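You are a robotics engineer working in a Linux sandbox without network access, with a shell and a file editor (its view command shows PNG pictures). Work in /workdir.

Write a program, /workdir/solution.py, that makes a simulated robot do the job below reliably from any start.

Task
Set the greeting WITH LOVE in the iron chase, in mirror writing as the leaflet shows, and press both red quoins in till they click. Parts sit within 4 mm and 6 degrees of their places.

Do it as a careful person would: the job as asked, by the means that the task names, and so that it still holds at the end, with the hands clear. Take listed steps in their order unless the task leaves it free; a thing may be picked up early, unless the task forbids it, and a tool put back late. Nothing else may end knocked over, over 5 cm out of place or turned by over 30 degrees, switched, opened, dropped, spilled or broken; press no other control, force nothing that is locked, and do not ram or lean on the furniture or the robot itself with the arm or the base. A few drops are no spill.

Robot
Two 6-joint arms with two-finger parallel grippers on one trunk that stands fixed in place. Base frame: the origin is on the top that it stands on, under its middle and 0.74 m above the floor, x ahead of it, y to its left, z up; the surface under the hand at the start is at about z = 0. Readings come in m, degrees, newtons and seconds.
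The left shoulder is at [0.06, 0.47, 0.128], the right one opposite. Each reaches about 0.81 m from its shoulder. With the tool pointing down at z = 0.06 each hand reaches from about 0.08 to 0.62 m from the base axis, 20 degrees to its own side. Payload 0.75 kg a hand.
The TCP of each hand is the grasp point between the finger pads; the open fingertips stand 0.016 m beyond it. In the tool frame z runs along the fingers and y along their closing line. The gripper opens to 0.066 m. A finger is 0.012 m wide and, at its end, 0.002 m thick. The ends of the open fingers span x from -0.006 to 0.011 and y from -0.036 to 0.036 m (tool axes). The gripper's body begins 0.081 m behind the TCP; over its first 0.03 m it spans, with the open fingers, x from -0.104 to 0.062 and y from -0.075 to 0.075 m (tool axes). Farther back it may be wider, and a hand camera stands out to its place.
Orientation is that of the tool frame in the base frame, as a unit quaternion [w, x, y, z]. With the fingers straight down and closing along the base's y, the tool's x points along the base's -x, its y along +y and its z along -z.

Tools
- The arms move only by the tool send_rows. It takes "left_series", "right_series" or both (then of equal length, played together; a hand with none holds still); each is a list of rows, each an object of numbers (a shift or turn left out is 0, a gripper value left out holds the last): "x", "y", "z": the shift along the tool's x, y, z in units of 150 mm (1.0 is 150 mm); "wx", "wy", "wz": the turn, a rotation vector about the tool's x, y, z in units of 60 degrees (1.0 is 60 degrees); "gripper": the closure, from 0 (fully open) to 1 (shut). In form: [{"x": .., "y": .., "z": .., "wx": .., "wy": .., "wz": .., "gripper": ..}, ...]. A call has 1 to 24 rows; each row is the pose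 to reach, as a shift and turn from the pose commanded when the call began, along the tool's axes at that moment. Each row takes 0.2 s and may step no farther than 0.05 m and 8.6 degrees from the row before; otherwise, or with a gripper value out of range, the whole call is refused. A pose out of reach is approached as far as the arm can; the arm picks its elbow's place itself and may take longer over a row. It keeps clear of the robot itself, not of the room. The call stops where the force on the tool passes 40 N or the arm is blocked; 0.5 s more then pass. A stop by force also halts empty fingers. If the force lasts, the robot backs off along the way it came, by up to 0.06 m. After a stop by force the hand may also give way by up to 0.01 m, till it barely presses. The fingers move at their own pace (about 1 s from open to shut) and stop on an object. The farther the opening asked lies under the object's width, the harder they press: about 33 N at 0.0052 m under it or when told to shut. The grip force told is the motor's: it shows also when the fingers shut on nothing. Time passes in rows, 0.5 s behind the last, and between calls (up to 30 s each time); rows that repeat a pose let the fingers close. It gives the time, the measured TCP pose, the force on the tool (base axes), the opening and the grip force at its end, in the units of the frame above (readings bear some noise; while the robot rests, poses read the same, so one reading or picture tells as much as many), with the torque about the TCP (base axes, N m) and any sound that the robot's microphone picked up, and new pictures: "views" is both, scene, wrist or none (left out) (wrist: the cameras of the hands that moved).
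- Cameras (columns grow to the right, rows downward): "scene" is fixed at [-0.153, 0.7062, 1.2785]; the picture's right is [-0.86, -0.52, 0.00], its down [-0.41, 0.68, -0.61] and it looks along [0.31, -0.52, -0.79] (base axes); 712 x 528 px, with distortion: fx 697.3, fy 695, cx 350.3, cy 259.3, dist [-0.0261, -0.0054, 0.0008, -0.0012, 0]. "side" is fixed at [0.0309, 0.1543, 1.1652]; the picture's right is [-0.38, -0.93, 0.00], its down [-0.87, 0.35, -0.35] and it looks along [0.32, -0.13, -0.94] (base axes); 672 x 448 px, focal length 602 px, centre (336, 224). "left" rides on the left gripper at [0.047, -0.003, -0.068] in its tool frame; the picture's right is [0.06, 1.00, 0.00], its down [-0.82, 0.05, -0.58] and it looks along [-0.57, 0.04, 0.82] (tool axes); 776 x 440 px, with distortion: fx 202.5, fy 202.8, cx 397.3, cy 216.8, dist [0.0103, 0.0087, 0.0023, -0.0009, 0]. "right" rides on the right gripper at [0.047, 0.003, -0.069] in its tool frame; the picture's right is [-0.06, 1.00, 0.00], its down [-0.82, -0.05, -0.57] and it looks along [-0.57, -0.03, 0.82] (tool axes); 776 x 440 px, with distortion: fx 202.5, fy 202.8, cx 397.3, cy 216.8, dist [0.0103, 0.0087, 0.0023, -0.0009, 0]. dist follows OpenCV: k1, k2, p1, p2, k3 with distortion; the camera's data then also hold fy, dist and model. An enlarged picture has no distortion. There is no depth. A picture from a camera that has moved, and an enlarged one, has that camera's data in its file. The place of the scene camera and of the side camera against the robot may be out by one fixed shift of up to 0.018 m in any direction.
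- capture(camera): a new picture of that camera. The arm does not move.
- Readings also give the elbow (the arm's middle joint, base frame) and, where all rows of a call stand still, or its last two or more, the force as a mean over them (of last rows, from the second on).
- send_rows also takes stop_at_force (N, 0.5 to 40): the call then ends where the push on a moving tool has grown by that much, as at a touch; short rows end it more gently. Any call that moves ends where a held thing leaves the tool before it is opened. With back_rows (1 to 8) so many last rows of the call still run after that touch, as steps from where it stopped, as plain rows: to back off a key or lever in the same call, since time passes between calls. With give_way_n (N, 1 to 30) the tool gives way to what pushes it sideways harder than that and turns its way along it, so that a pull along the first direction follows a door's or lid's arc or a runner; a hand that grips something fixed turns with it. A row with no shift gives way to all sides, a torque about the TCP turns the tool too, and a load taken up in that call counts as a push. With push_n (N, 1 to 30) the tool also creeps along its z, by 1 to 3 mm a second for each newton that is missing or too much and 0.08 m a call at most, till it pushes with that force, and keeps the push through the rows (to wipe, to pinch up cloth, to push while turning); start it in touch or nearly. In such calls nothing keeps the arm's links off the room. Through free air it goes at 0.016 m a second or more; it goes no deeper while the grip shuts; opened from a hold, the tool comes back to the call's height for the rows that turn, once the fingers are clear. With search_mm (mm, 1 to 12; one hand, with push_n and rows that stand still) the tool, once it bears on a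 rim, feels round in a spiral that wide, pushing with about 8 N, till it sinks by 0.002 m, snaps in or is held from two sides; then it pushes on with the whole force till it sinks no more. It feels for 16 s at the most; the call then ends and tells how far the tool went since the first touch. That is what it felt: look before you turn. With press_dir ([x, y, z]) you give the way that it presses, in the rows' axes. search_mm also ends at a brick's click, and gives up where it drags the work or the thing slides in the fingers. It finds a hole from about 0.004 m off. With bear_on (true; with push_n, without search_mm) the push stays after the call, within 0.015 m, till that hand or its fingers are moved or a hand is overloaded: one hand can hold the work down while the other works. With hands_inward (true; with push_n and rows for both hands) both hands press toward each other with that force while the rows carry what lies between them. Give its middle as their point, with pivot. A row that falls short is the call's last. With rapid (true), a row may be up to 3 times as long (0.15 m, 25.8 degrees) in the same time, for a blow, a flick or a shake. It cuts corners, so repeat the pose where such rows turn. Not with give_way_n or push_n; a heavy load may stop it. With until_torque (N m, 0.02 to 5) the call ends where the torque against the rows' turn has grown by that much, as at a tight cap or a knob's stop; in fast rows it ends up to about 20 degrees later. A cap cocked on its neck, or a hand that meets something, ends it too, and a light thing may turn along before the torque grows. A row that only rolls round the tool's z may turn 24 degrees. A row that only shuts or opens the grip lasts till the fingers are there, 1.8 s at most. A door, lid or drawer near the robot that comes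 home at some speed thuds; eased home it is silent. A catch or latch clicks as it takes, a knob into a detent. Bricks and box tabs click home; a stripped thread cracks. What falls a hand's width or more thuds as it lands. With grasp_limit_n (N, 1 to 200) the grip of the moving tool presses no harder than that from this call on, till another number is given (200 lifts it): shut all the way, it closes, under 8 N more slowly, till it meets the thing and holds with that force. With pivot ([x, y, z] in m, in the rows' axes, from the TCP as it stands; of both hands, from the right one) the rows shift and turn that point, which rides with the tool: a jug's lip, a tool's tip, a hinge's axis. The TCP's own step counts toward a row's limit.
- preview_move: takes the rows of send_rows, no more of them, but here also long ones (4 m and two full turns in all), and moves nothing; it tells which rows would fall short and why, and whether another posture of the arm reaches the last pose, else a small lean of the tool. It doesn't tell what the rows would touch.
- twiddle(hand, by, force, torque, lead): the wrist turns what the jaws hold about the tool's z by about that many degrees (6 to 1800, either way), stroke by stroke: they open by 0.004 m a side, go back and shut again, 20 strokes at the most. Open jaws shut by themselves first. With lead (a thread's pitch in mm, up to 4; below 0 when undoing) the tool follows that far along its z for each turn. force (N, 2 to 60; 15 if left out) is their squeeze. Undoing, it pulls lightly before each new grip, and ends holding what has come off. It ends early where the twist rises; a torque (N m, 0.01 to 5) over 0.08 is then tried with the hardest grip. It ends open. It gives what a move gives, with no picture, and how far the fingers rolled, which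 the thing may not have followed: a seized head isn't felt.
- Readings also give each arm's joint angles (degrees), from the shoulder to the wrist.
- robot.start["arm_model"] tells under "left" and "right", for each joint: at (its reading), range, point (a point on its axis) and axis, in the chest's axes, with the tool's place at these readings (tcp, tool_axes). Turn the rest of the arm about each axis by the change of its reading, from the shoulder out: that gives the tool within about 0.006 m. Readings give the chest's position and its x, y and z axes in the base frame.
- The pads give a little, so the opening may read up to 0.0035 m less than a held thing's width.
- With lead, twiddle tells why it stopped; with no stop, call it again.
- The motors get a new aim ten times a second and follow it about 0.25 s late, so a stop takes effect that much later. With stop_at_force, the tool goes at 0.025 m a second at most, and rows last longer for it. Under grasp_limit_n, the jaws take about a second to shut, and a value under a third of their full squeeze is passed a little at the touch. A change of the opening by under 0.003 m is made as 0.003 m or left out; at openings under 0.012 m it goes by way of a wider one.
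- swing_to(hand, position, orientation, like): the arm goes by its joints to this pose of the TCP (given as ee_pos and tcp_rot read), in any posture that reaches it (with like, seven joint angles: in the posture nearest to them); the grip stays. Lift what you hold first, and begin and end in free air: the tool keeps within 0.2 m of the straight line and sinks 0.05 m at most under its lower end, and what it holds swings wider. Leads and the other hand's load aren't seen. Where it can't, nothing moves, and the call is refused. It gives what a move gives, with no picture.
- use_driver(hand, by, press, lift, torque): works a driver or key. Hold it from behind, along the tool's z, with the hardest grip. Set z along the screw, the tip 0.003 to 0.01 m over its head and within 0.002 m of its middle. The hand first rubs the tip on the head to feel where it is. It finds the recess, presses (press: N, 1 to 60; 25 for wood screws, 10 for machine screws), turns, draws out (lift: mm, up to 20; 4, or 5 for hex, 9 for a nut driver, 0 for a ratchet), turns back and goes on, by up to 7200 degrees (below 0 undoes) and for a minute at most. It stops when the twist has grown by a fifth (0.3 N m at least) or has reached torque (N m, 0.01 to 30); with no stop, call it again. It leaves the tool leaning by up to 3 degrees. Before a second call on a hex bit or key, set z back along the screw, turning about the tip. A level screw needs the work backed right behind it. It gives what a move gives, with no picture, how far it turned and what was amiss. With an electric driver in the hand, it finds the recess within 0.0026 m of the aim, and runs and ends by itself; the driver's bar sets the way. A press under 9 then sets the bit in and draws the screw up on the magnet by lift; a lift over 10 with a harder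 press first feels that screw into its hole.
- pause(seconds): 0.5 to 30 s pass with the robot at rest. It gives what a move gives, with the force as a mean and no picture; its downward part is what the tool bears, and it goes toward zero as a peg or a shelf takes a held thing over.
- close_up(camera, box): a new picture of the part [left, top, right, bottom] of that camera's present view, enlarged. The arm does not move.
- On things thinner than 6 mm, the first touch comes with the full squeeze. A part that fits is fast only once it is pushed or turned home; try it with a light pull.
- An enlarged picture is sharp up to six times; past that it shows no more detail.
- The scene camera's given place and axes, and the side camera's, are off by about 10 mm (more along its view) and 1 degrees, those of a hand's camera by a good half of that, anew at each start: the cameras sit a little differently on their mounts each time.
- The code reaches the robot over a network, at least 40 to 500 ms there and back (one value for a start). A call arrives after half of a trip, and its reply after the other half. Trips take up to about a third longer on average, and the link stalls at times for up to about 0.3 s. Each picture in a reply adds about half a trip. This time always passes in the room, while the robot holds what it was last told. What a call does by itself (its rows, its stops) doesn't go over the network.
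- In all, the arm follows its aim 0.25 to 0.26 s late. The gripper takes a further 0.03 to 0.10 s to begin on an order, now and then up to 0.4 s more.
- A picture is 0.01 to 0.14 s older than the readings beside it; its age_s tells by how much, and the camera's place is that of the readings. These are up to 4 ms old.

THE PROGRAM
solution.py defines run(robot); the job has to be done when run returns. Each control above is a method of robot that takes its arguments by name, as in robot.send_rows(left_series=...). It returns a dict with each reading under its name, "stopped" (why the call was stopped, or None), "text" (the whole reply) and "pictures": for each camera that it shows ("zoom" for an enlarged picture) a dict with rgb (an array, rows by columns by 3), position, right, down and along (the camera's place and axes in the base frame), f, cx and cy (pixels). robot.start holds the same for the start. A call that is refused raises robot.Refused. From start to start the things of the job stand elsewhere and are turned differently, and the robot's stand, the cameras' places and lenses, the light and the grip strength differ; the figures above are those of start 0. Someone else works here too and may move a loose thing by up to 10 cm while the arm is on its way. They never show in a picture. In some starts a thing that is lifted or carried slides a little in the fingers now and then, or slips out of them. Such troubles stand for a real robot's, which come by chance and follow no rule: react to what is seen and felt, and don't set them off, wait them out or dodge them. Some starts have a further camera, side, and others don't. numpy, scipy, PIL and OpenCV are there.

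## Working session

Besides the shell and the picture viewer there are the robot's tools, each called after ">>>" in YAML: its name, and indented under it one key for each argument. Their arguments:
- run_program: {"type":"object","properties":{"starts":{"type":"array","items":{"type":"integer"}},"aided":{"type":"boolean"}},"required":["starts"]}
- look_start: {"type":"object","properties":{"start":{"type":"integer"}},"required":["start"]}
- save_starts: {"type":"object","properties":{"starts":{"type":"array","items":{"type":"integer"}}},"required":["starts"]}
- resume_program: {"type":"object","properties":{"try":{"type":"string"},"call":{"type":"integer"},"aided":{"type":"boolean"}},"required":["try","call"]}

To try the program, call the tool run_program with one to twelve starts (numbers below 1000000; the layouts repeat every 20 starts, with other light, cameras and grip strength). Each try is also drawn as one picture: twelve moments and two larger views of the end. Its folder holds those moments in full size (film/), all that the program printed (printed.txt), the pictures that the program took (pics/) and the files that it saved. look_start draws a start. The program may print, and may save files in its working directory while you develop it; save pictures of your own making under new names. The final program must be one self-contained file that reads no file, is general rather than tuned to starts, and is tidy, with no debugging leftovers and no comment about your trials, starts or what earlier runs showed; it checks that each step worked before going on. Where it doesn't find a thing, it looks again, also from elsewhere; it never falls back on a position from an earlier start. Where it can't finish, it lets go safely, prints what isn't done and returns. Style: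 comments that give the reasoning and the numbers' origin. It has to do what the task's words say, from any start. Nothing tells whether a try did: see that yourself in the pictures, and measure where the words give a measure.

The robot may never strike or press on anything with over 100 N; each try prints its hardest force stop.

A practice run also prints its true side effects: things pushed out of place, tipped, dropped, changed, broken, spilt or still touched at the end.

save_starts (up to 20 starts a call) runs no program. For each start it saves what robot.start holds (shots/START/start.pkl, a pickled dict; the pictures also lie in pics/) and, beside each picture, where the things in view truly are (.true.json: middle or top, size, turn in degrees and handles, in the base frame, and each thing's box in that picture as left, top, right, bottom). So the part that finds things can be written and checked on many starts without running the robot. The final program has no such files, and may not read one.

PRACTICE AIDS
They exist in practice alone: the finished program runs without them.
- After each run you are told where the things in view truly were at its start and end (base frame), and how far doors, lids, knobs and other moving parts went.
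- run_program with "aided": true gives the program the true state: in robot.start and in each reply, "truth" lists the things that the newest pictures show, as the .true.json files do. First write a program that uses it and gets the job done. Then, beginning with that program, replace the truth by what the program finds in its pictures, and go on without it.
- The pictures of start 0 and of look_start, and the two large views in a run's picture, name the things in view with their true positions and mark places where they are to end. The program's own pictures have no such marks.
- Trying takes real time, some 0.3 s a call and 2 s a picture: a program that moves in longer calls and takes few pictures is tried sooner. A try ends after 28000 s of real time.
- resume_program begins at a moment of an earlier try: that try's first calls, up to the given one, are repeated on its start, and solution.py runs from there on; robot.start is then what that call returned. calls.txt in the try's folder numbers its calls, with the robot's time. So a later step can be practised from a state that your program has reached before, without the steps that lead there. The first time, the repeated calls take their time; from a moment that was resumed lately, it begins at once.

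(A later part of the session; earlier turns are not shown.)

```bash
cd /workdir && cat src/p1_geo.py src/p2_arm.py
```

```text
"""Set WITH LOVE in the iron chase and press both quoins home.

The right arm does all the work and its hand camera all the looking. Lengths are in
mm and angles in radians; a pose is a 4 x 4 matrix in the base frame.
"""
import itertools

import cv2
import numpy as np
from scipy.optimize import least_squares
from scipy.spatial.transform import Rotation

DEG = np.pi / 180
X, Y, Z = np.eye(3)
DOWN = np.diag([-1.0, 1.0, -1.0])   # tool axes with the fingers straight down
inv = np.linalg.inv
norm = np.linalg.norm


class Trouble(Exception):
    """A step did not work out; the message says which."""


# ---------------------------------------------------------------- geometry

def turn(vector):
    return cv2.Rodrigues(np.asarray(vector, float))[0]


def turn_of(rotation):
    return Rotation.from_matrix(rotation).as_rotvec()


def pose(place=(0, 0, 0), rotation=np.eye(3)):
    result = np.eye(4)
    result[:3, :3], result[:3, 3] = rotation, place
    return result


def twist(six):
    """The pose made of a shift and a rotation vector."""
    return pose(six[:3], turn(six[3:]))


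def twist_of(frame):
    return np.r_[frame[:3, 3], turn_of(frame[:3, :3])]


def apply(frame, points):
    return np.asarray(points, float) @ frame[:3, :3].T + frame[:3, 3]


def unit(vector):
    return vector / (norm(vector, axis=-1, keepdims=True) + 1e-12)


def squared_up(columns):
    """The rotation nearest to three rounded axes."""
    u, _, v = np.linalg.svd(np.column_stack(columns))
    return u @ v


def wrapped(angle):
    return (angle + np.pi) % (2 * np.pi) - np.pi


def yaw_of(frame):
    return np.arctan2(frame[1, 0], frame[0, 0])


def tilt_of(frame):
    return np.arccos(np.clip(frame[2, 2], -1, 1))


def corners(low, high):
    return np.array(list(itertools.product(*zip(low, high))), float)


# ---------------------------------------------------------------- the arm

JOINTS = [0, 1, 3, 4, 5, 6]     # of the seven readings, the third is a dummy
# Rows stay well inside the 50 mm and 8.6 degrees allowed, as friction leads come on top.
ROW_SHIFT, ROW_TURN = 32.0, 6.3 * DEG
# First guesses, from slow command ramps: half of each joint's dead band, and its sag for each N m.
DEAD_BAND = np.array([0.32, 0.58, 0.38, 0.16, 0.16, 0.24]) * DEG
SAG = np.array([0, -0.13, -0.13, -0.33, -0.2, 0]) * DEG
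STIFFNESS = np.array([43, 265, 227, 78, 37, 10.4]) * 1000     # N mm a radian, from pressing on the table


class Arm:
    """The right arm: its kinematics, their calibration, and moves that beat friction.

    Three poses differ: the commanded one, the one read from the motors (joints q) and
    the true one. Callers deal in true poses only.
    """

    def __init__(self, robot):
        self.robot = robot
        start = robot.start
        model = start['arm_model']['right']
        chest = np.array(start['chest position']) * 1000
        points = np.array(model['point'])[JOINTS] * 1000 + chest
        tool = pose(np.array(model['tcp']) * 1000 + chest, squared_up(model['tool_axes']))
        self.shoulder, self.foot = points[1], points[1] * (1, 1, 0)
        self.upper, self.fore = norm(points[2] - points[1]), norm(points[4] - points[2])
        self.hand = norm(tool[:3, 3] - points[4])
        # The upper arm is cranked: the elbow stands ahead of the shoulder's reading.
        at = np.array(model['at'])[JOINTS] * DEG
        elbow = (points[2] - points[1]) @ turn(at[0] * Z)
        self.crank = np.arctan2(elbow[0], elbow[2]) - at[1]
        self.limits = np.array(model['range'])[JOINTS] * DEG
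        self.told_mount = inv(tool) @ camera_pose(start['pictures']['right'])
        self.errors = np.zeros(21)      # joint offsets, camera mount, give under load, footing
        # Per joint, command minus reading = [1, load, direction] . friction: a Kalman filter.
        self.friction = np.c_[np.zeros(6), SAG, DEAD_BAND]
        self.doubt = np.array([np.diag([0.25, 0.08, 0.12]) ** 2 * DEG ** 2] * 6)
        self.mat_tint = -0.5            # log red over green of the mat in this hand's camera
        self.clicks = 0
        self.take(start)
        self.command, self.in_step = self.chain(self.q)[0], False

    def chain(self, q):
        """Tool pose, joint axes and joint places for the joint angles q."""
        waist = turn(q[0] * Z)
        elbow = self.shoulder + waist @ turn((q[1] + self.crank) * Y)[:, 2] * self.upper
        fore = waist @ turn((q[1] + q[2]) * Y)
        wrist = elbow + fore[:, 2] * self.fore
        rolled = fore @ turn(q[3] * Z)
        hand = rolled @ turn(q[4] * Y) @ turn(q[5] * Z)
        axes = np.array([Z, waist[:, 1], waist[:, 1], fore[:, 2], rolled[:, 1], hand[:, 2]])
        places = np.array([self.shoulder, self.shoulder, elbow, wrist, wrist, wrist])
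        return pose(wrist + hand[:, 2] * self.hand, hand), axes, places

    def joints(self, tool):
        """Joint angles for a tool pose, elbow up and wrist unflipped; None if too far."""
        wrist = tool[:3, 3] - tool[:3, 2] * self.hand - self.shoulder
        span = norm(wrist)
        bend = (span ** 2 - self.upper ** 2 - self.fore ** 2) / (2 * self.upper * self.fore)
        if abs(bend) >= 1:
            return None
        bend = np.arccos(bend)
        upper = (np.arctan2(np.hypot(*wrist[:2]), wrist[2])
                 - np.arctan2(self.fore * np.sin(bend), self.upper + self.fore * np.cos(bend)))
        waist = np.arctan2(wrist[1], wrist[0])
        rest = (turn(waist * Z) @ turn((upper + bend) * Y)).T @ tool[:3, :3]
        return np.array([waist, upper - self.crank, bend + self.crank,
                         np.arctan2(rest[1, 2], rest[0, 2]), np.arccos(np.clip(rest[2, 2], -1, 1)),
                         np.arctan2(rest[2, 1], -rest[2, 0])])

    def load(self, q):
        """Gravity's torque on each joint in N m, from rough masses of the three links."""
        tool, axes, places = self.chain(q)
        masses = ((1, 0.8, (places[1] + places[2]) / 2), (2, 0.9, (places[2] + places[3]) / 2),
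                  (5, 1.0, apply(tool, (-15, 0, -115))))
        torque = np.zeros(6)
        for last, kilos, centre in masses:
            lever = (centre - places[:last + 1]) / 1000
            torque[:last + 1] += kilos * 9.81 * (axes[:last + 1, 1] * lever[:, 0]
                                                 - axes[:last + 1, 0] * lever[:, 1])
        return torque

    def misreading(self, q):
        return self.errors[:6] + self.errors[12:18] * self.load(q)

    def tool(self, q=None):
        q = self.q if q is None else q
        return self.footing() @ self.chain(q + self.misreading(q))[0]

    def footing(self):
        """How the arm's foot stands askew, and above its told height."""
        return pose(self.foot + self.errors[20] * Z, turn(np.r_[self.errors[18:20], 0])) @ pose(-self.foot)

    def mount(self):
        return self.told_mount @ twist(self.errors[6:12])

    def solve(self, tool):
        """The readings at which the tool truly has this pose; None if it is out of range."""
        q = self.joints(inv(self.footing()) @ tool)
        if q is None:
            return None
        q = wrapped(q - self.misreading(q - self.misreading(q)))
        # 3 degrees inside the limits, and short of the stretched elbow and straight wrist.
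        inside = (q > self.limits[:, 0] + 3 * DEG) & (q < self.limits[:, 1] - 3 * DEG)
        usable = q[2] > self.crank + 14 * DEG and q[4] > 12 * DEG and abs(q[3]) < 75 * DEG
        return q if inside.all() and usable else None

    def jacobian(self, q, point):
        _, axes, places = self.chain(q)
        return np.r_[np.cross(axes, point - places).T, axes.T]

    def take(self, reply):
        """Note a reply's readings; the position refines the coarser joint angles."""
        self.reply = reply
        heard = reply['text'].partition('heard:')[2]
        self.clicks += 'snap' in heard or 'click' in heard
        q = np.array(reply['right_joint angles'])[JOINTS] * DEG
        place = self.chain(q)[0][:3, 3]
        slope = self.jacobian(q, place)[:3]
        miss = np.array(reply['right_ee_pos']) * 1000 - place
        self.q = q + slope.T @ np.linalg.solve(slope @ slope.T + 100 ** 2 * np.eye(3), miss)
        self.opening = reply['right_gripper_width'] * 1000

    def lead(self, q, direction=np.zeros(6)):
        """How far the command must lie past q for the joints to get there."""
        return (self.friction * np.c_[np.ones(6), self.load(q), direction]).sum(1)

    def learn(self, q, direction, seen):
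        """Update the friction model with the command-minus-reading seen after a free move."""
        features = np.c_[np.ones(6), self.load(q), direction]
        for j in np.flatnonzero(np.abs(direction) == 1):
            self.doubt[j, 0, 0] += (0.025 * DEG) ** 2     # the offset wanders with posture
            spread = self.doubt[j] @ features[j]
            gain = spread / (features[j] @ spread + (0.13 * DEG) ** 2)
            miss = seen[j] - features[j] @ self.friction[j]
            self.friction[j] += gain * np.clip(miss, -0.5 * DEG, 0.5 * DEG)
            self.doubt[j] -= np.outer(gain, spread)

    def keep_in_step(self):
        """Rows are relative to the command, so where that is unknown, pin it down by an absolute move."""
        if self.in_step:
            return
        goal = self.chain(self.q + self.lead(self.q))[0]
        x, y, z, w = Rotation.from_matrix(goal[:3, :3]).as_quat()
        self.take(self.robot.swing_to(hand='right', position=list(goal[:3, 3] / 1000),
                                      orientation=[w, x, y, z],
                                      like=list(self.reply['right_joint angles'])))
        self.command, self.in_step = goal, True

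    def rows(self, commands, opening=None):
        """Rows for a series of commands; their turns run on smoothly past half a circle."""
        rows, spin = [], np.zeros(3)
        for command in commands:
            shift, short = np.split(twist_of(inv(self.command) @ command), 2)
            spin = min(short, short - 2 * np.pi * unit(short), key=lambda vector: norm(vector - spin))
            rows.append(dict(zip(('x', 'y', 'z', 'wx', 'wy', 'wz'), np.r_[shift / 150, spin / (60 * DEG)].tolist())))
        return rows if opening is None else [dict(row, gripper=closure(opening)) for row in rows]

    def allows(self, path, opening=None):
        """Whether the robot would follow these postures, for it keeps a wide berth round itself."""
        # Near a full circle a row's turn loses its meaning, so the preview ends before that.
        path = list(itertools.takewhile(lambda q: abs(q[5] - q[0] - self.q[5] + self.q[0]) < 280 * DEG, path))
        rows = self.rows([self.chain(q + self.lead(q))[0] for q in path[::-(len(path) // 24 + 1)][::-1]], opening)
        return 'fall short' not in self.robot.preview_move(right_series=rows)['text']

    def play(self, aims, opening=None):
        """Send joint aims as rows."""
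        commands = [self.chain(aim)[0] for aim in aims]
        while commands:
            # 20 rows keep a call's whole turn under half a circle.
            batch, commands = commands[:20], commands[20:]
            self.take(self.robot.send_rows(right_series=self.rows(batch, opening)))
            self.command = batch[-1]
            if self.reply['stopped'] or 'out of reach' in self.reply['text']:
                self.command, self.in_step = self.chain(self.q + self.lead(self.q))[0], False
                raise Trouble('the arm stopped: ' + (self.reply['stopped'] or 'out of reach'))

    def between(self, start, end, pace):
        """Postures from start to end, a row apart, that keep the TCP on a straight line."""
        first, last = (self.chain(q)[0][:3, 3] for q in (start, end))
        count = int(norm(last - first) / pace) + 1
        while True:
            path = [start]
            for share in np.arange(1, count) / count:
                q = start + share * (end - start)
                exact = self.joints(pose(first + share * (last - first), self.chain(q)[0][:3, :3]))
                usable = exact is not None and np.abs(wrapped(exact - q)).max() < 40 * DEG
                path.append(q + wrapped(exact - q) if usable else q)
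            poses = [self.chain(q)[0] for q in path + [end]]
            steps = np.array([twist_of(inv(a) @ b) for a, b in zip(poses, poses[1:])])
            excess = max(norm(steps[:, :3], axis=1).max() / ROW_SHIFT,
                         norm(steps[:, 3:], axis=1).max() / ROW_TURN)
            if excess <= 1:
                return path[1:] + [end]
            if count > 300:
                raise Trouble('no smooth path')
            count = int(count * excess) + 1

    def path(self, postures, pace=ROW_SHIFT):
        path = [self.q]
        for q in postures:
            path += self.between(path[-1], q, pace)
        return path

    def drive(self, postures, pace=ROW_SHIFT, opening=None, free=True):
        """Pass through the postures, leading each joint by its dead band.

        At the end the command goes back to the middle of the band, which stops the creep.
        """
        path = self.path(postures, pace)
        aims = []
        for before, q in zip(path, path[1:]):
            direction = np.clip((q - before) / (0.02 * DEG), -1, 1)
            aims.append(q + self.lead(q, direction))
        self.play(aims + [aims[-1]] * 2 + [q + self.lead(q)], opening)
        if free and self.in_step:
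            self.learn(self.q, direction, aims[-1] - self.q)

    def posture(self, tool, force=(0, 0, 0)):
        """The aim that holds the tool at this pose while its tips push with the force (N)."""
        q = self.solve(tool)
        if q is None:
            raise Trouble('a pose is out of reach')
        return q + self.jacobian(q, apply(tool, FINGERTIP))[:3].T @ force / STIFFNESS

    def move(self, *goals, **options):
        self.drive([self.posture(goal) for goal in goals], **options)

    def trim(self, goal, point=(0, 0, 16), within=0.35, tries=6):
        """Bring a point of the tool, and the tool's roll, accurately to the goal pose.

        The two middle wrist joints slip in jumps of 0.4 degrees (1.4 mm at the tips), so
        they stay put unless they are far out, and the other four make up for them.
        """
        for _ in range(tries):
            now = self.tool()
            miss = np.r_[apply(goal, point) - apply(now, point), turn_of(goal[:3, :3] @ now[:3, :3].T)]
            slope = self.jacobian(self.q, apply(now, point))
            change = np.linalg.solve(slope, miss)
            active = np.abs(change) > np.array([0, 0, 0, 0.8, 0.8, 0.2]) * DEG
            if norm(miss[:3]) < within and not active[3:].any():
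                break
            weights = np.r_[1, 1, 1, [10] * 3]
            change = np.zeros(6)
            change[active] = np.linalg.lstsq(slope[:, active] * weights[:, None], miss * weights, rcond=None)[0]
            self.drive([self.q + change])

    def set_opening(self, opening):
        self.take(self.robot.send_rows(right_series=[{'gripper': closure(opening)}] * 3))


def closure(opening):
    return float(np.clip(1 - opening / 66, 0, 1))


def camera_pose(picture):
    return pose(np.array(picture['position']) * 1000,
                squared_up([picture['right'], picture['down'], picture['along']]))
```

```bash
cd /workdir && cat src/p3_view.py src/p4_shapes.py
```

```text
# ---------------------------------------------------------------- pictures

# Cross-sections of one finger in tool axes, from the task's figures and the hand camera's
# pictures: z, then for the inner and the outer face its y from the pad's tip and its range of x.
FINGER = np.array([[16, 0, -2, 8.3, 1.6, -2, 8.3], [0, 1.5, -9, 11.5, 10, -7, 9.5],
                   [-35, 5, -23, 21, 29, -18, 13], [-70, 5, -30, 28, 32, -26, 18]], float)
FINGERTIP = np.array([3.3, 0, 16])      # middle of the line on which the two tips grip
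CLEAR_RAY = unit(np.array([-0.08, 0, 1]))   # in tool axes: the camera's view past the fingers


def finger_corners(opening, side):
    return np.array([(x, side * (opening / 2 + y), row[0]) for row in FINGER
                     for y, *span in (row[1:4], row[4:]) for x in span])


class View:
    """An enlarged picture of the hand camera, with the arm's posture at that moment."""

    def __init__(self, arm, picture):
        self.arm, self.q, self.opening = arm, arm.q, arm.opening
        self.f, self.centre = picture['f'], np.array([picture['cx'], picture['cy']])
        self.rgb = cv2.GaussianBlur(picture['rgb'], (0, 0), 0.8)
        self.height, self.width = self.rgb.shape[:2]

    def camera(self):
        return self.arm.tool(self.q) @ self.arm.mount()

    def warmth(self, logs):
        return logs @ WARM - self.arm.mat_tint

    def pixels(self, points):
        """Where points given in the camera's axes show."""
        return points[..., :2] / np.maximum(points[..., 2:], 1.0) * self.f + self.centre

    def sample(self, image, pixels):
        return cv2.remap(image, pixels.astype(np.float32), None, cv2.INTER_LINEAR,
                         borderMode=cv2.BORDER_REPLICATE)

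    def clear(self, covers=()):
        """Mask of what neither the fingers nor the convex covers (base frame) hide."""
        mask = np.zeros((self.height, self.width), np.uint8)
        mask[3:-3, 3:-3] = 1
        to_camera = inv(self.camera())
        solids = [apply(to_camera, cover) for cover in covers]
        solids += [apply(inv(self.arm.mount()), finger_corners(self.opening, side)) for side in (-1, 1)]
        for solid in solids:
            if solid[:, 2].max() > 1:
                hull = cv2.convexHull(np.clip(self.pixels(solid), -2e4, 2e4).astype(np.int32))
                cv2.fillConvexPoly(mask, hull, 0)
                cv2.polylines(mask, [hull], True, 0, int(self.f / 60) + 1)   # half a degree of margin
        return mask


def photograph(arm, points=None, margin=8):
    """Enlarge the part of the view that holds the points, or the strip beside the fingers."""
    whole = arm.robot.start['pictures']['right']
    size = np.array(whole['rgb'].shape[1::-1])
    low, high = size * (0.245, 0), size * (0.76, 0.515)
    if points is not None:
        seen = apply(inv(arm.tool() @ arm.mount()), points)
        pixels = seen[:, :2] / np.maximum(seen[:, 2:], 1.0) * whole['f'] + (whole['cx'], whole['cy'])
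        # Farther down and out, the picture shows little but the gripper.
        low, high = np.clip([pixels.min(0) - margin, pixels.max(0) + margin], size * (0.19, 0), size * (0.81, 0.62))
        # Keep the picture's shape, and no more than the six times that stay sharp.
        half = size / 2 * max(((high - low) / size).max(), 1 / 6)
        middle = np.clip((low + high) / 2, half, size - half)
        low, high = middle - half, middle + half
    reply = arm.robot.close_up(camera='right', box=[int(v) for v in np.r_[low, high]])
    return View(arm, reply['pictures']['zoom'])


def viewpoint(arm, point, distance, spin=0.0, lean=0.0, side=0.0):
    """A tool pose that has the point in clear view; it leans out as far as reach demands."""
    bearing = np.arctan2(*(point - arm.shoulder)[1::-1])
    seen = arm.mount()[:3, 3] + distance * CLEAR_RAY
    for more in np.arange(0, 50, 5) * DEG:
        axes = turn(bearing * Z) @ turn(-(lean + more) * Y) @ turn(side * X) @ DOWN @ turn(spin * Z)
        tool = pose(point - axes @ seen, axes)
        q = arm.solve(tool)
        if q is not None and q[2] > 45 * DEG:
            return tool
    return None


# ---------------------------------------------------------------- the things

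# Sizes are measured from enlarged pictures. A thing's origin is the middle of its underside;
# its x runs along the rows of type, its y towards the top of the letters.
# A cue weighs log red, green and blue so that it falls when an edge is crossed outwards.
DARK, WARM, ORANGE, YELLOW, NO_CUE = np.array([[-1, 0, 0], [1, -1, 0], [1, 0, -1], [0.5, 0.5, -1], [0, 0, 0]])
# Warmth is log red over green, counted from the mat's. Shadow and colour cast barely change it.
IRON_WARMTH, BAR_WARMTH, WOOD_WARMTH = (0.33, 0.6), (0.58, 1.05), 0.66


def rectangle(x0, y0, x1, y1):
    return [(x0, y0), (x1, y0), (x1, y1), (x0, y1)]


def mirrored(right_half):
    return right_half + [(-x, y) for x, y in right_half[::-1] if x]


class Shape:
    """A thing's box and sample points on the edges that a camera can see of it."""

    def __init__(self, name, size, symmetric=False, least=0.72):
        self.name, self.size, self.symmetric = name, np.array(size, float), symmetric
        self.least = least      # the score from which it counts as seen where it is expected
        self.low, self.high = self.size * (-0.5, -0.5, 0), self.size * (0.5, 0.5, 1)
        self.corners = corners(self.low, self.high)
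        self.outline = rectangle(*self.low[:2], *self.high[:2])
        self.middle = self.size * (0, 0, 0.5)
        # One row a sample: point, tangent, outward normal, cue, and the least and most
        # cosine between that normal and the line of sight at which the edge shows.
        self.edges = np.zeros((0, 14))

    def add_edge(self, a, b, z, cue, spacing, least=-1, most=1):
        """A level edge from a to b, with the thing on its left."""
        a, b = np.array([a, b], float)
        along = np.r_[unit(b - a), 0]
        count = max(1, round(norm(b - a) / spacing))
        self.edges = np.r_[self.edges, [np.r_[a + (b - a) * (i + 0.5) / count, z, along, np.cross(along, Z),
                                              cue, least, most] for i in range(count)]]

    def add_side(self, a, b, foot, top, cue, spacing, crease=True):
        """An upright side is bounded by its top seen from behind, by its foot from in front."""
        self.add_edge(a, b, top, cue, spacing, most=0)
        self.add_edge(a, b, foot, cue, spacing, least=0)
        if crease:
            self.add_edge(a, b, top, NO_CUE, spacing, least=0.12)

    def add_wall(self, outline, foot, top, cue, spacing, hole=False, crease=True):
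        outline = np.array(outline, np.float32)
        if (cv2.contourArea(outline, True) < 0) != hole:
            outline = outline[::-1]
        for a, b in zip(outline, np.roll(outline, -1, 0)):
            self.add_side(a, b, foot, top, cue, spacing, crease)


class Block(Shape):
    """A block of type: a wooden body 21 mm high with its sign 2 mm proud."""

    def __init__(self, name, width, sign, hole=None, cue=DARK, warmth=0.53, symmetric=False):
        super().__init__(name, (width, 34, 23), symmetric)
        self.cue, self.warmth = cue, warmth
        self.add_wall(self.outline, 0, 21, NO_CUE, 3)
        ink = np.zeros((240, 240), np.float32)      # the sign, at 4 pixels a millimetre
        for outline, inked in ((sign, 1), (hole, 0)):
            if outline is not None:
                self.add_wall(outline, 21, 23, cue, 1.8, hole=not inked, crease=False)
                cv2.fillPoly(ink, [np.round((np.array(outline) + 30) * 4).astype(np.int32)], inked)
        self.ink = cv2.GaussianBlur(ink, (0, 0), 3)

    def ink_at(self, points):
        return cv2.remap(self.ink, ((points[..., :2] + 30) * 4).astype(np.float32), None, cv2.INTER_LINEAR)


def make_blocks():
    """The type as seen from above, so in mirror writing: signs are 30 high, strokes 5.7 wide."""
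    t = np.linspace(0, 2 * np.pi, 40, endpoint=False)
    circle, six = np.c_[np.cos(t), np.sin(t)], np.arange(6) * 60 * DEG
    hexagon = np.c_[np.cos(six), np.sin(six)]
    heart = 0.8125 * np.c_[16 * np.sin(t) ** 3,
                           13 * np.cos(t) - 5 * np.cos(2 * t) - 2 * np.cos(3 * t) - np.cos(4 * t)]
    half_n = [(13.5, 15), (7.8, 15), (-7.8, -6), (-7.8, 15), (-13.5, 15)]
    blocks = [
        Block('W', 40, mirrored([(3.1, 15), (7.8, -2.3), (11.7, 15), (18, 15), (11.2, -15),
                                 (4.9, -15), (0, 3.1)])),
        Block('I', 16, mirrored([(6, 15), (6, 9.3), (2.85, 9.3), (2.85, -9.3), (6, -9.3), (6, -15)]),
              symmetric=True),
        Block('T', 29, mirrored([(12.5, 15), (12.5, 9.3), (2.85, 9.3), (2.85, -15)])),
        Block('H', 31, mirrored([(7.8, 2.85), (7.8, 15), (13.5, 15), (13.5, -15), (7.8, -15),
                                 (7.8, -2.85)]), symmetric=True),
        Block('hexagon', 34, 15 * hexagon, 10.7 * hexagon, ORANGE, 0.97, symmetric=True),
        Block('heart', 30, heart + (0, 2.1), cue=WARM, warmth=1.3),
        Block('L', 24, [(4.3, 15), (10, 15), (10, -15), (-10, -15), (-10, -9.3), (4.3, -9.3)]),
        Block('O', 36, circle * (16, 15), circle * (10.3, 9.3), symmetric=True),
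        Block('V', 33, mirrored([(0, -6.7), (8.2, 15), (14.5, 15), (3.15, -15)])),
        Block('E', 27, [(-11.5, 15), (11.5, 15), (11.5, -15), (-11.5, -15), (-11.5, -9.3), (5.8, -9.3),
                        (5.8, -2.85), (-7.9, -2.85), (-7.9, 2.85), (5.8, 2.85), (5.8, 9.3), (-11.5, 9.3)]),
        # Spare type, known so that it is told apart and left alone.
        Block('F', 26, [(-11, 15), (11, 15), (11, -15), (5.3, -15), (5.3, -2.85), (-7.5, -2.85),
                        (-7.5, 2.85), (5.3, 2.85), (5.3, 9.3), (-11, 9.3)]),
        Block('K', 28, [(12, 15), (12, -15), (6.3, -15), (6.3, -3.3), (-5.8, -15), (-12, -15), (3.3, 0),
                        (-12, 15), (-5.8, 15), (6.3, 3.3), (6.3, 15)]),
        Block('N', 31, half_n + [(-x, -y) for x, y in half_n], symmetric=True)]
    return {block.name: block for block in blocks}


def make_chase():
    chase = Shape('chase', (202, 120.8, 16))
    chase.add_wall(chase.outline, 0, RIM, WARM, 5)
    chase.add_wall(mirrored([(END, SIDE), (END, NOTCH), (95.6, NOTCH), (95.6, -NOTCH), (END, -NOTCH),
                             (END, -SIDE)]), FLOOR, RIM, NO_CUE, 4, hole=True)
    for side in (-1, 1):
        chase.add_wall(rectangle(-84.5, side * 16.3, -68.3, side * 42.7), FLOOR, FLOOR, WARM, 2.5, crease=False)
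    return chase


def make_bar():
    bar = Shape('bar', (189, 24, 11), symmetric=True, least=0.4)
    bar.add_wall(bar.outline, 0, 11, YELLOW, 2.5)      # iron and mat are equally little yellow
    return bar


def make_quoin():
    """A red body 18 mm wide between two mirror-bright plates that end 1 mm below its top."""
    quoin = Shape('quoin', (22, 33, 19), symmetric=True, least=0.45)
    for s in (-1, 1):
        quoin.add_side((8 * s, 16.5 * s), (-8 * s, 16.5 * s), 0, 19, WARM, 1)
        quoin.add_edge((9 * s, -15 * s), (9 * s, 15 * s), 19, WARM, 1.5, most=0)
        quoin.add_edge((9 * s, -15 * s), (9 * s, 15 * s), 18, WARM, 1.5, least=0)
        quoin.add_edge((11 * s, -14 * s), (11 * s, 14 * s), 18, NO_CUE, 1.5)
    return quoin


# In the chase: height of floor and rim, half the room inside, half the notches' width.
FLOOR, RIM, END, SIDE, NOTCH = 7.0, 16.0, 87.5, 47.14, 12.55
ROW, MARK = (12 + SIDE) / 2, -76.4      # y of a row's middle, x of the red marks
HALF_TURN = pose(rotation=turn(np.pi * Z))
BLOCKS, CHASE, BAR, QUOIN = make_blocks(), make_chase(), make_bar(), make_quoin()
MAT_TOP = 9.0
```

```bash
cd /workdir && cat src/p5_find.py
```

```text
# ---------------------------------------------------------------- finding things

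SIGN_HEIGHT = 29    # between that of a sign on the mat and one on the bare table
FOUND = 0.78        # a block's score from which it is taken note of


def edge_hits(view, mask, shape, frame, reach):
    """Search across each visible model edge, up to `reach` mm, for the edge in the picture."""
    to_camera = inv(view.camera()) @ frame
    edges = shape.edges
    facing = (unit(inv(to_camera)[:3, 3] - edges[:, :3]) * edges[:, 6:9]).sum(1)
    pixels = view.pixels(apply(to_camera, edges[:, :3]))
    column, row = np.clip(pixels, 0, (view.width - 1, view.height - 1)).astype(int).T
    use = (facing > edges[:, 12]) & (facing <= edges[:, 13]) & (mask[row, column] > 0)
    if reach > 1.5:         # far from the answer, only edges with a colour cue can be trusted
        use &= edges[:, 9:12].any(1)
    if use.sum() < 4:
        return None
    edges, pixels = edges[use], pixels[use]
    points, cue = edges[:, :3], edges[:, 9:12]
    along, outward = (view.pixels(apply(to_camera, points + 0.1 * edges[:, k:k + 3])) - pixels for k in (3, 6))
    normal = unit(along)[:, ::-1] * (1, -1)
    normal *= np.sign((normal * outward).sum(1, keepdims=True))
    scale = np.median(apply(to_camera, points)[:, 2]) / view.f      # mm a pixel
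    radius = max(2.0, reach / scale)
    stride = max(0.5, radius / 16)
    steps = np.arange(-int(radius / stride) - 1, int(radius / stride) + 2) * stride
    lines = pixels[:, None] + steps[:, None] * normal[:, None]
    colours = np.mean([view.sample(view.rgb, lines + k * unit(along)[:, None]) for k in (-2, 0, 2)], 0)
    slope = np.gradient(colours, axis=1)
    fall = -(np.gradient(np.log(colours + 4), axis=1) * cue[:, None]).sum(2)
    if reach > 1.5:
        strength, least, plenty = fall / stride, 0.015, 0.06
    else:
        strength, least, plenty = norm(slope, axis=2) / stride * (fall >= 0), 1.2, 8.0
    before, at, after = strength[:, :-2], strength[:, 1:-1], strength[:, 2:]
    # Among clear edges the nearest wins.
    merit = ((at >= before) & (at > after) & (at > least)) * at / (at + plenty)
    best = (merit * np.exp(-0.5 * (steps[1:-1] / radius) ** 2)).argmax(1)
    pick = np.arange(len(best)), best
    offset = steps[1:-1][best] + stride * 0.5 * (before - after)[pick] / ((before - 2 * at + after)[pick] - 1e-9)
    found = merit[pick] > 0
    target = (pixels * normal).sum(1) + offset
    return points[found], normal[found], target[found], scale, len(points)


def fit(views, shape, start, doubt, reaches, covers=()):
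    """Move a thing's pose until its edges lie on those in the views.

    `doubt` is how far `start` may be out, in the thing's own axes. Returns the pose, the
    share of its visible edges that were met, and the information matrix of the result.
    """
    frame, share = start, 0.0
    prior = information = np.diag(1 / np.array(doubt, float) ** 2)
    masks = [view.clear(covers) for view in views]
    for reach in reaches:
        hits = [(view, inv(view.camera()), edge_hits(view, mask, shape, frame, reach))
                for view, mask in zip(views, masks)]
        for _ in range(3):
            information, pull = prior.copy(), -prior @ twist_of(inv(start) @ frame)
            met = sought = 0
            for view, from_base, hit in hits:
                if hit is None:
                    continue
                points, normal, target, scale, count = hit
                to_camera = from_base @ frame
                seen = apply(to_camera, points)
                miss = (target - (view.pixels(seen) * normal).sum(1)) * scale
                across = np.c_[normal, -(normal * seen[:, :2]).sum(1) / seen[:, 2]]
                across = across @ to_camera[:3, :3] * (view.f * scale / seen[:, 2:])
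                slope = np.c_[across, np.cross(points, across)]
                noise = 0.15 + 0.6 * scale      # the model's own error, and the pixels'
                weight = 1 / (1 + (miss / max(reach / 4, 0.7 * noise)) ** 2) / (2 * noise) ** 2
                information += slope.T * weight @ slope
                pull += slope.T * weight @ miss
                met, sought = met + (np.abs(miss) < noise).sum(), sought + count
            frame = frame @ twist(np.linalg.solve(information, pull))
            share = met / max(sought, 30)
    return frame, share, information


def flattened(view, plane, step, window):
    """The view laid flat on a plane: its colours' logs, their mask, and each cell's place."""
    xs, ys = (np.arange(low, high, step) for low, high in zip(*window))
    places = apply(plane, np.stack([*np.meshgrid(xs, ys), np.zeros((len(ys), len(xs)))], -1))
    seen = apply(inv(view.camera()), places)
    pixels = view.pixels(seen)
    valid = (view.sample(view.clear(), pixels) > 0) & (seen[..., 2] > 1)
    blur = 0.4 * step * view.f / np.median(seen[valid][:, 2]) if valid.any() else 1
    return np.log(view.sample(cv2.GaussianBlur(view.rgb, (0, 0), blur), pixels) + np.float32(4)), valid, places


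def overhead(view, height, step, window):
    return flattened(view, pose(height * Z), step, window)


def around(place, distance):
    return place[:2] - distance, place[:2] + distance


def turned_grid(radius, step, yaw):
    """The cells of a square patch, in the axes of a thing that is turned by yaw."""
    ticks = np.arange(-int(radius / step), int(radius / step) + 1) * step
    return np.stack(np.meshgrid(ticks, ticks), -1) @ turn(yaw * Z)[:2, :2]


def peaks(score, least, apart):
    """Cells that are the best within `apart` cells, best first."""
    best = cv2.dilate(score, np.ones((2 * apart + 1,) * 2, np.uint8))
    cells = np.argwhere((score >= best) & (score > least))
    return [tuple(cell) for cell in cells[np.argsort(-score[tuple(cells.T)])]]


def slab_guesses(view, shape, warmth, height, window):
    """(score, pose) where a dark rectangle of the shape's size, within this range of warmth, stands out."""
    step = min(shape.size[1] / 8, 5)
    logs, valid, places = overhead(view, height, step, window)
    warm = view.warmth(logs)
    mat = logs[valid & (np.abs(warm) < 0.17), 1]
    # Iron and walnut are darker than the mat; the table and the leaflet are far lighter.
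    dark = logs[..., 1] < (np.median(mat) + 0.3 if len(mat) else np.inf)
    evidence = (2.0 * (dark & (warm > warmth[0]) & (warm < warmth[1])) - 1) * valid
    yaws = np.arange(0, 180, 4) * DEG
    scores = []
    for yaw in yaws:
        beyond = np.abs(turned_grid(130, step, yaw)) - shape.high[:2]
        inside = (beyond < 0).all(2)
        ends, sides = ((beyond[..., k] > 3) & (beyond[..., k] < 14) & (beyond[..., 1 - k] < 0) for k in (0, 1))
        kernel = 0.5 * inside / inside.sum() - 0.25 * ends / ends.sum() - 0.25 * sides / sides.sum()
        scores.append(cv2.filter2D(evidence, -1, kernel, borderType=cv2.BORDER_CONSTANT))
    score, best = np.max(scores, 0), np.argmax(scores, 0)
    return [(score[cell], pose(places[cell] - shape.size * Z, turn(yaws[best[cell]] * Z)))
            for cell in peaks(score, 0.3, 12)[:2]]


def refit(view, block, guess, doubt=(6, 6, 8, 0.25, 0.25, 0.3), covers=(), wide=()):
    """(score, pose) of a part near the guess. Real blocks score over 0.85, others under 0.75."""
    frame, share, _ = fit([view], block, guess, doubt, (*wide, 3, 2, 1.6, 1, 0.6), covers)
    if not isinstance(block, Block):
        return share, frame
    face = np.stack(np.meshgrid(np.arange(block.low[0] + 1, block.high[0] - 0.9, 0.7),
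                                np.arange(-16, 16.1, 0.7)), -1)
    pixels = view.pixels(apply(inv(view.camera()) @ frame, np.dstack([face, face[..., 0] * 0 + 22])))
    shown = view.sample(view.clear(), pixels) > 0
    ink, logs = block.ink_at(face)[shown], np.log(view.sample(view.rgb, pixels)[shown] + 4.0)
    if shown.mean() < 0.7 or ink.max() < 0.9:
        return 0.0, frame
    # Under the hand's shadow a black letter shows better by its lack of the wood's colour.
    cues = (DARK, -ORANGE) if block.cue is DARK else (block.cue,)
    likeness = max(np.corrcoef(ink, logs @ cue + 1e-6 * ink)[0, 1] for cue in cues)
    off_colour = [abs(np.median(view.warmth(logs[part])) - warmth) - 0.11
                  for part, warmth in ((ink < 0.15, WOOD_WARMTH), (ink > 0.85, block.warmth))]
    # The sign hardly tells a wrong tilt from the right one; the share of edges met does.
    unmet = 0.15 * (1 - share) + 0.35 * max(0, 0.8 - share)
    return likeness - unmet - 0.8 * np.maximum(off_colour, 0).sum(), frame


class SignFinder:
    """Finds blocks by correlating a flattened view with every sign at every 10 degrees."""
    STEP, RADIUS, HALF = 1.6, 24, 15        # mm a cell; a patch's radius in mm and in cells
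    # The ways a sign may face, about 22 degrees apart, down to that of a block on its side.
    ATTITUDES = [turn(k / count * 360 * DEG * Z) @ turn(tilt * DEG * Y)
                 for tilt, count in ((0, 1), (20, 6), (42, 10), (66, 14), (90, 16)) for k in range(count)]

    def __init__(self):
        self.kinds, signs, faces = [], [], []
        for block in BLOCKS.values():
            for yaw in np.arange(0, 180 if block.symmetric else 360, 10) * DEG:
                cells = turned_grid(self.RADIUS, self.STEP, yaw)
                face = (np.abs(cells) < block.high[:2] - 0.5).all(2)
                ink = block.ink_at(cells)
                self.kinds.append((block, yaw))
                signs.append(unit(((ink - ink[face].mean()) * face).ravel()))
                faces.append(face.ravel() / np.sqrt(face.sum()))
        self.signs, self.faces = np.array(signs, np.float32).T, np.array(faces, np.float32).T

    def patches(self, logs):
        dark = -(logs[..., 1] + logs[..., 2]) / 2       # all signs are dark in green and blue
        dark -= dark.mean()
        shape = (2 * self.HALF + 1,) * 2
        return dark, np.lib.stride_tricks.sliding_window_view(np.pad(dark, self.HALF, 'edge'), shape)

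    def correlate(self, patches, kinds=slice(None)):
        patches, faces = patches.reshape(len(patches), -1), self.faces[:, kinds]
        # The small constant keeps plain surfaces from scoring on their grain.
        return patches @ self.signs[:, kinds] / np.sqrt(patches ** 2 @ faces ** 2 * (faces > 0).sum(0)
                                                        - (patches @ faces) ** 2 + 1.0)

    def find(self, view, window):
        """(score, pose, block) of each block that stands about level."""
        logs, valid, places = overhead(view, SIGN_HEIGHT, self.STEP, window)
        dark, patches = self.patches(logs)
        lively = cv2.blur(dark ** 2, (15, 15)) - cv2.blur(dark, (15, 15)) ** 2 > 0.09 ** 2
        lively &= cv2.blur(np.float32(logs @ ORANGE > 0.15), (19, 19)) > 0.12     # wood is near
        lively &= cv2.blur(np.float32(valid), (19, 19)) > 0.85
        score = np.zeros(dark.shape, np.float32)
        cells = np.argwhere(lively)
        for batch in np.array_split(cells, len(cells) // 3000 + 1):
            if len(batch):
                score[tuple(batch.T)] = self.correlate(patches[tuple(batch.T)]).max(1)
        found = []
        for cell in peaks(score, 0.5, 7)[:25]:
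            near = cells[np.abs(cells - cell).max(1) <= 4]
            scores = self.correlate(patches[tuple(near.T)])
            tried = []
            for k in np.argsort(-scores.max(0)):
                block, yaw = self.kinds[k]
                if len(tried) == 4 or scores[:, k].max() < score[cell] - 0.2:
                    break
                if any(block is other and abs(wrapped(yaw - angle)) < 25 * DEG for _, _, other, angle in tried):
                    continue
                guess = pose(places[tuple(near[scores[:, k].argmax()])] - 22 * Z, turn(yaw * Z))
                tried.append((*refit(view, block, guess), block, yaw))
            found.append(max(tried, key=lambda entry: entry[0])[:3])
        return [entry for entry in found if entry[0] > FOUND]

    def askew(self, view, spot, block):
        """(score, pose) of one block whose sign is near the spot, facing any way that shows it."""
        kinds = [k for k, (other, _) in enumerate(self.kinds) if other is block]
        towards = unit(view.camera()[:3, 3] - spot)
        guesses = []
        for axes in (axes for axes in self.ATTITUDES if axes[:, 2] @ towards > 0.3):
            # The sign's middle is sought within 14 mm of the spot.
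            logs, _, places = flattened(view, pose(spot, axes), self.STEP, around(0 * Z, 39))
            inner = (slice(self.HALF, -self.HALF),) * 2
            scores = self.correlate(np.concatenate(self.patches(logs)[1][inner]), kinds)
            cell, k = np.unravel_index(scores.argmax(), scores.shape)
            top = pose(places[inner].reshape(-1, 3)[cell], axes @ turn(self.kinds[kinds[k]][1] * Z))
            guesses.append((scores.max(), top @ pose(-22 * Z)))
        guesses.sort(key=lambda entry: -entry[0])
        return max((refit(view, block, guess, (9, 9, 9, 0.25, 0.25, 0.3)) for score, guess in guesses[:7]
                    if score > 0.5), key=lambda entry: entry[0], default=(0.0, None))


def ink_spots(view, window):
    """Places that may be a sign, however it is turned: thin dark strokes, or red, next to wood."""
    logs, valid, places = overhead(view, SIGN_HEIGHT, 1.6, window)
    warm = view.warmth(logs)
    strokes = cv2.morphologyEx(logs[..., 0], cv2.MORPH_BLACKHAT, np.ones((9, 9), np.uint8)) > 0.3
    ink = cv2.GaussianBlur(np.float32((strokes & (warm > 0.35) | (warm > 0.9)) & valid), (0, 0), 5)
    wood = cv2.blur(np.float32((np.abs(warm - WOOD_WARMTH) < 0.13) & ~strokes), (19, 19))
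    return [places[cell] for cell in peaks(ink * (wood > 0.15), 0.12, 9)]


def redness(view, logs):
    return np.clip((view.warmth(logs) - 0.85) / 0.35, 0, 1).astype(np.float32)


def red_spots(view, window):
    """Middles of the patches that are red enough to be part of a quoin."""
    logs, valid, places = overhead(view, 25, 1.0, window)
    red = (redness(view, logs) > 0.15) & valid
    count, labels = cv2.connectedComponents(cv2.morphologyEx(np.uint8(red), cv2.MORPH_CLOSE, np.ones((9, 9))))
    spots = [places[labels == k] for k in range(1, count)]
    return [(spot.min(0) + spot.max(0)) / 2 for spot in spots if 10 < len(spot) < 2500]


def find_quoin(view, spot, ground, may_lie=True):
    """(score, pose) of a quoin near the spot, upright or fallen over, by what shows red of it.

    Lying on a plate it shows only a thin red border, which is missing along its foot.
    """
    step, level = 0.7, ground + 20
    eye = view.camera()[:3, 3]
    spot = eye + (spot - eye) * (level - eye[2]) / (spot[2] - eye[2])
    logs, valid, places = overhead(view, level, step, around(spot, 44))
    seen = redness(view, logs) * valid
    body = corners((-9, -16.5, 0), (9, 16.5, 19))
    plate = np.array([(x, y, z) for x, z in ((9, 0), (9, 18), (11, 18), (11, 4)) for y in (-15, 15)], float)
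    half, best = 42, (0.0, None)

    def paint(canvas, points, value):
        flat = eye + (points - eye) * (level - eye[2]) / (points[:, 2:] - eye[2])
        cells = ((flat - spot)[:, :2] / step + half) * 8
        cv2.fillConvexPoly(canvas, cv2.convexHull(np.round(cells).astype(np.int32)), value, cv2.LINE_AA, 3)

    attitudes = (0 * X, 19, 180), (90 * DEG * Y, 22, 360), (90 * DEG * X, 33, 360)
    for attitude, height, sweep in attitudes[:3 if may_lie else 1]:
        for yaw in np.arange(0, sweep, 6) * DEG:
            frame = pose((*spot[:2], ground + height / 2), turn(yaw * Z) @ turn(attitude)) @ pose(-QUOIN.middle)
            red, whole = np.zeros((2, 2 * half + 1, 2 * half + 1), np.uint8)
            paint(red, apply(frame, body), 255)
            paint(whole, apply(frame, QUOIN.corners), 1)
            for side in (-1, 1):
                if apply(inv(frame), eye)[0] * side > 9:
                    paint(red, apply(frame, plate * (side, 1, 1)), 0)
            red = cv2.GaussianBlur(np.float32(red), (0, 0), 0.8)
            whole = cv2.dilate(whole, np.ones((11, 11), np.uint8)).astype(np.float32)
            energy = cv2.matchTemplate(seen ** 2, whole, cv2.TM_CCORR) + 1
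            score = cv2.matchTemplate(seen, red / norm(red), cv2.TM_CCORR) / np.sqrt(energy)
            row, column = np.unravel_index(score.argmax(), score.shape)
            if score.max() > best[0]:
                best = score.max(), pose(places[row + half, column + half] - spot) @ frame
    score, frame = best
    if score > 0.45 and tilt_of(frame) < 45 * DEG:
        frame = refit(view, QUOIN, frame, (4, 4, 3, 0.01, 0.01, 0.2))[1]     # its tilt shows too little
    return score, frame


def calibrate(arm, sightings, chase):
    """Fit the arm's errors so that all sightings show one chase, lying level on the mat.

    A sighting is (posture, chase in the camera's axes, its information). Returns the chase
    and the root mean square of what is left unexplained, in standard deviations.
    """
    # Expected sizes of the errors. A waist offset would only turn the whole scene.
    doubt = np.r_[np.array([0.01, 1, 1, 4, 3, 4]) * DEG, 4, 4, 7, [0.6 * DEG] * 3,
                  np.array([0.001, 0.05, 0.1, 0.3, 0.4, 0.001]) * DEG, [0.5 * DEG] * 2, 1]
    # Readings are rounded, so no sighting counts as better than 0.25 mm and 0.1 degrees.
    floor = np.diag([0.25] * 3 + [0.1 * DEG] * 3) ** 2
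    whiten = [np.linalg.cholesky(inv(inv(information) + floor)).T for _, _, information in sightings]

    def level(values):
        return pose((*values[21:23], MAT_TOP), turn(values[23] * Z))

    def misses(values):
        arm.errors = values[:21]
        view = [white @ twist_of(inv(arm.tool(q) @ arm.mount() @ seen) @ level(values))
                for (q, seen, _), white in zip(sightings, whiten)]
        return np.r_[np.concatenate(view), values[:21] / doubt]

    start = np.r_[arm.errors, chase[:2, 3], yaw_of(chase)]
    result = least_squares(misses, start, x_scale=np.r_[doubt, 5, 5, 0.05], loss='soft_l1', f_scale=2)
    arm.errors = result.x[:21]
    return level(result.x), np.sqrt(np.mean(result.fun ** 2))
```

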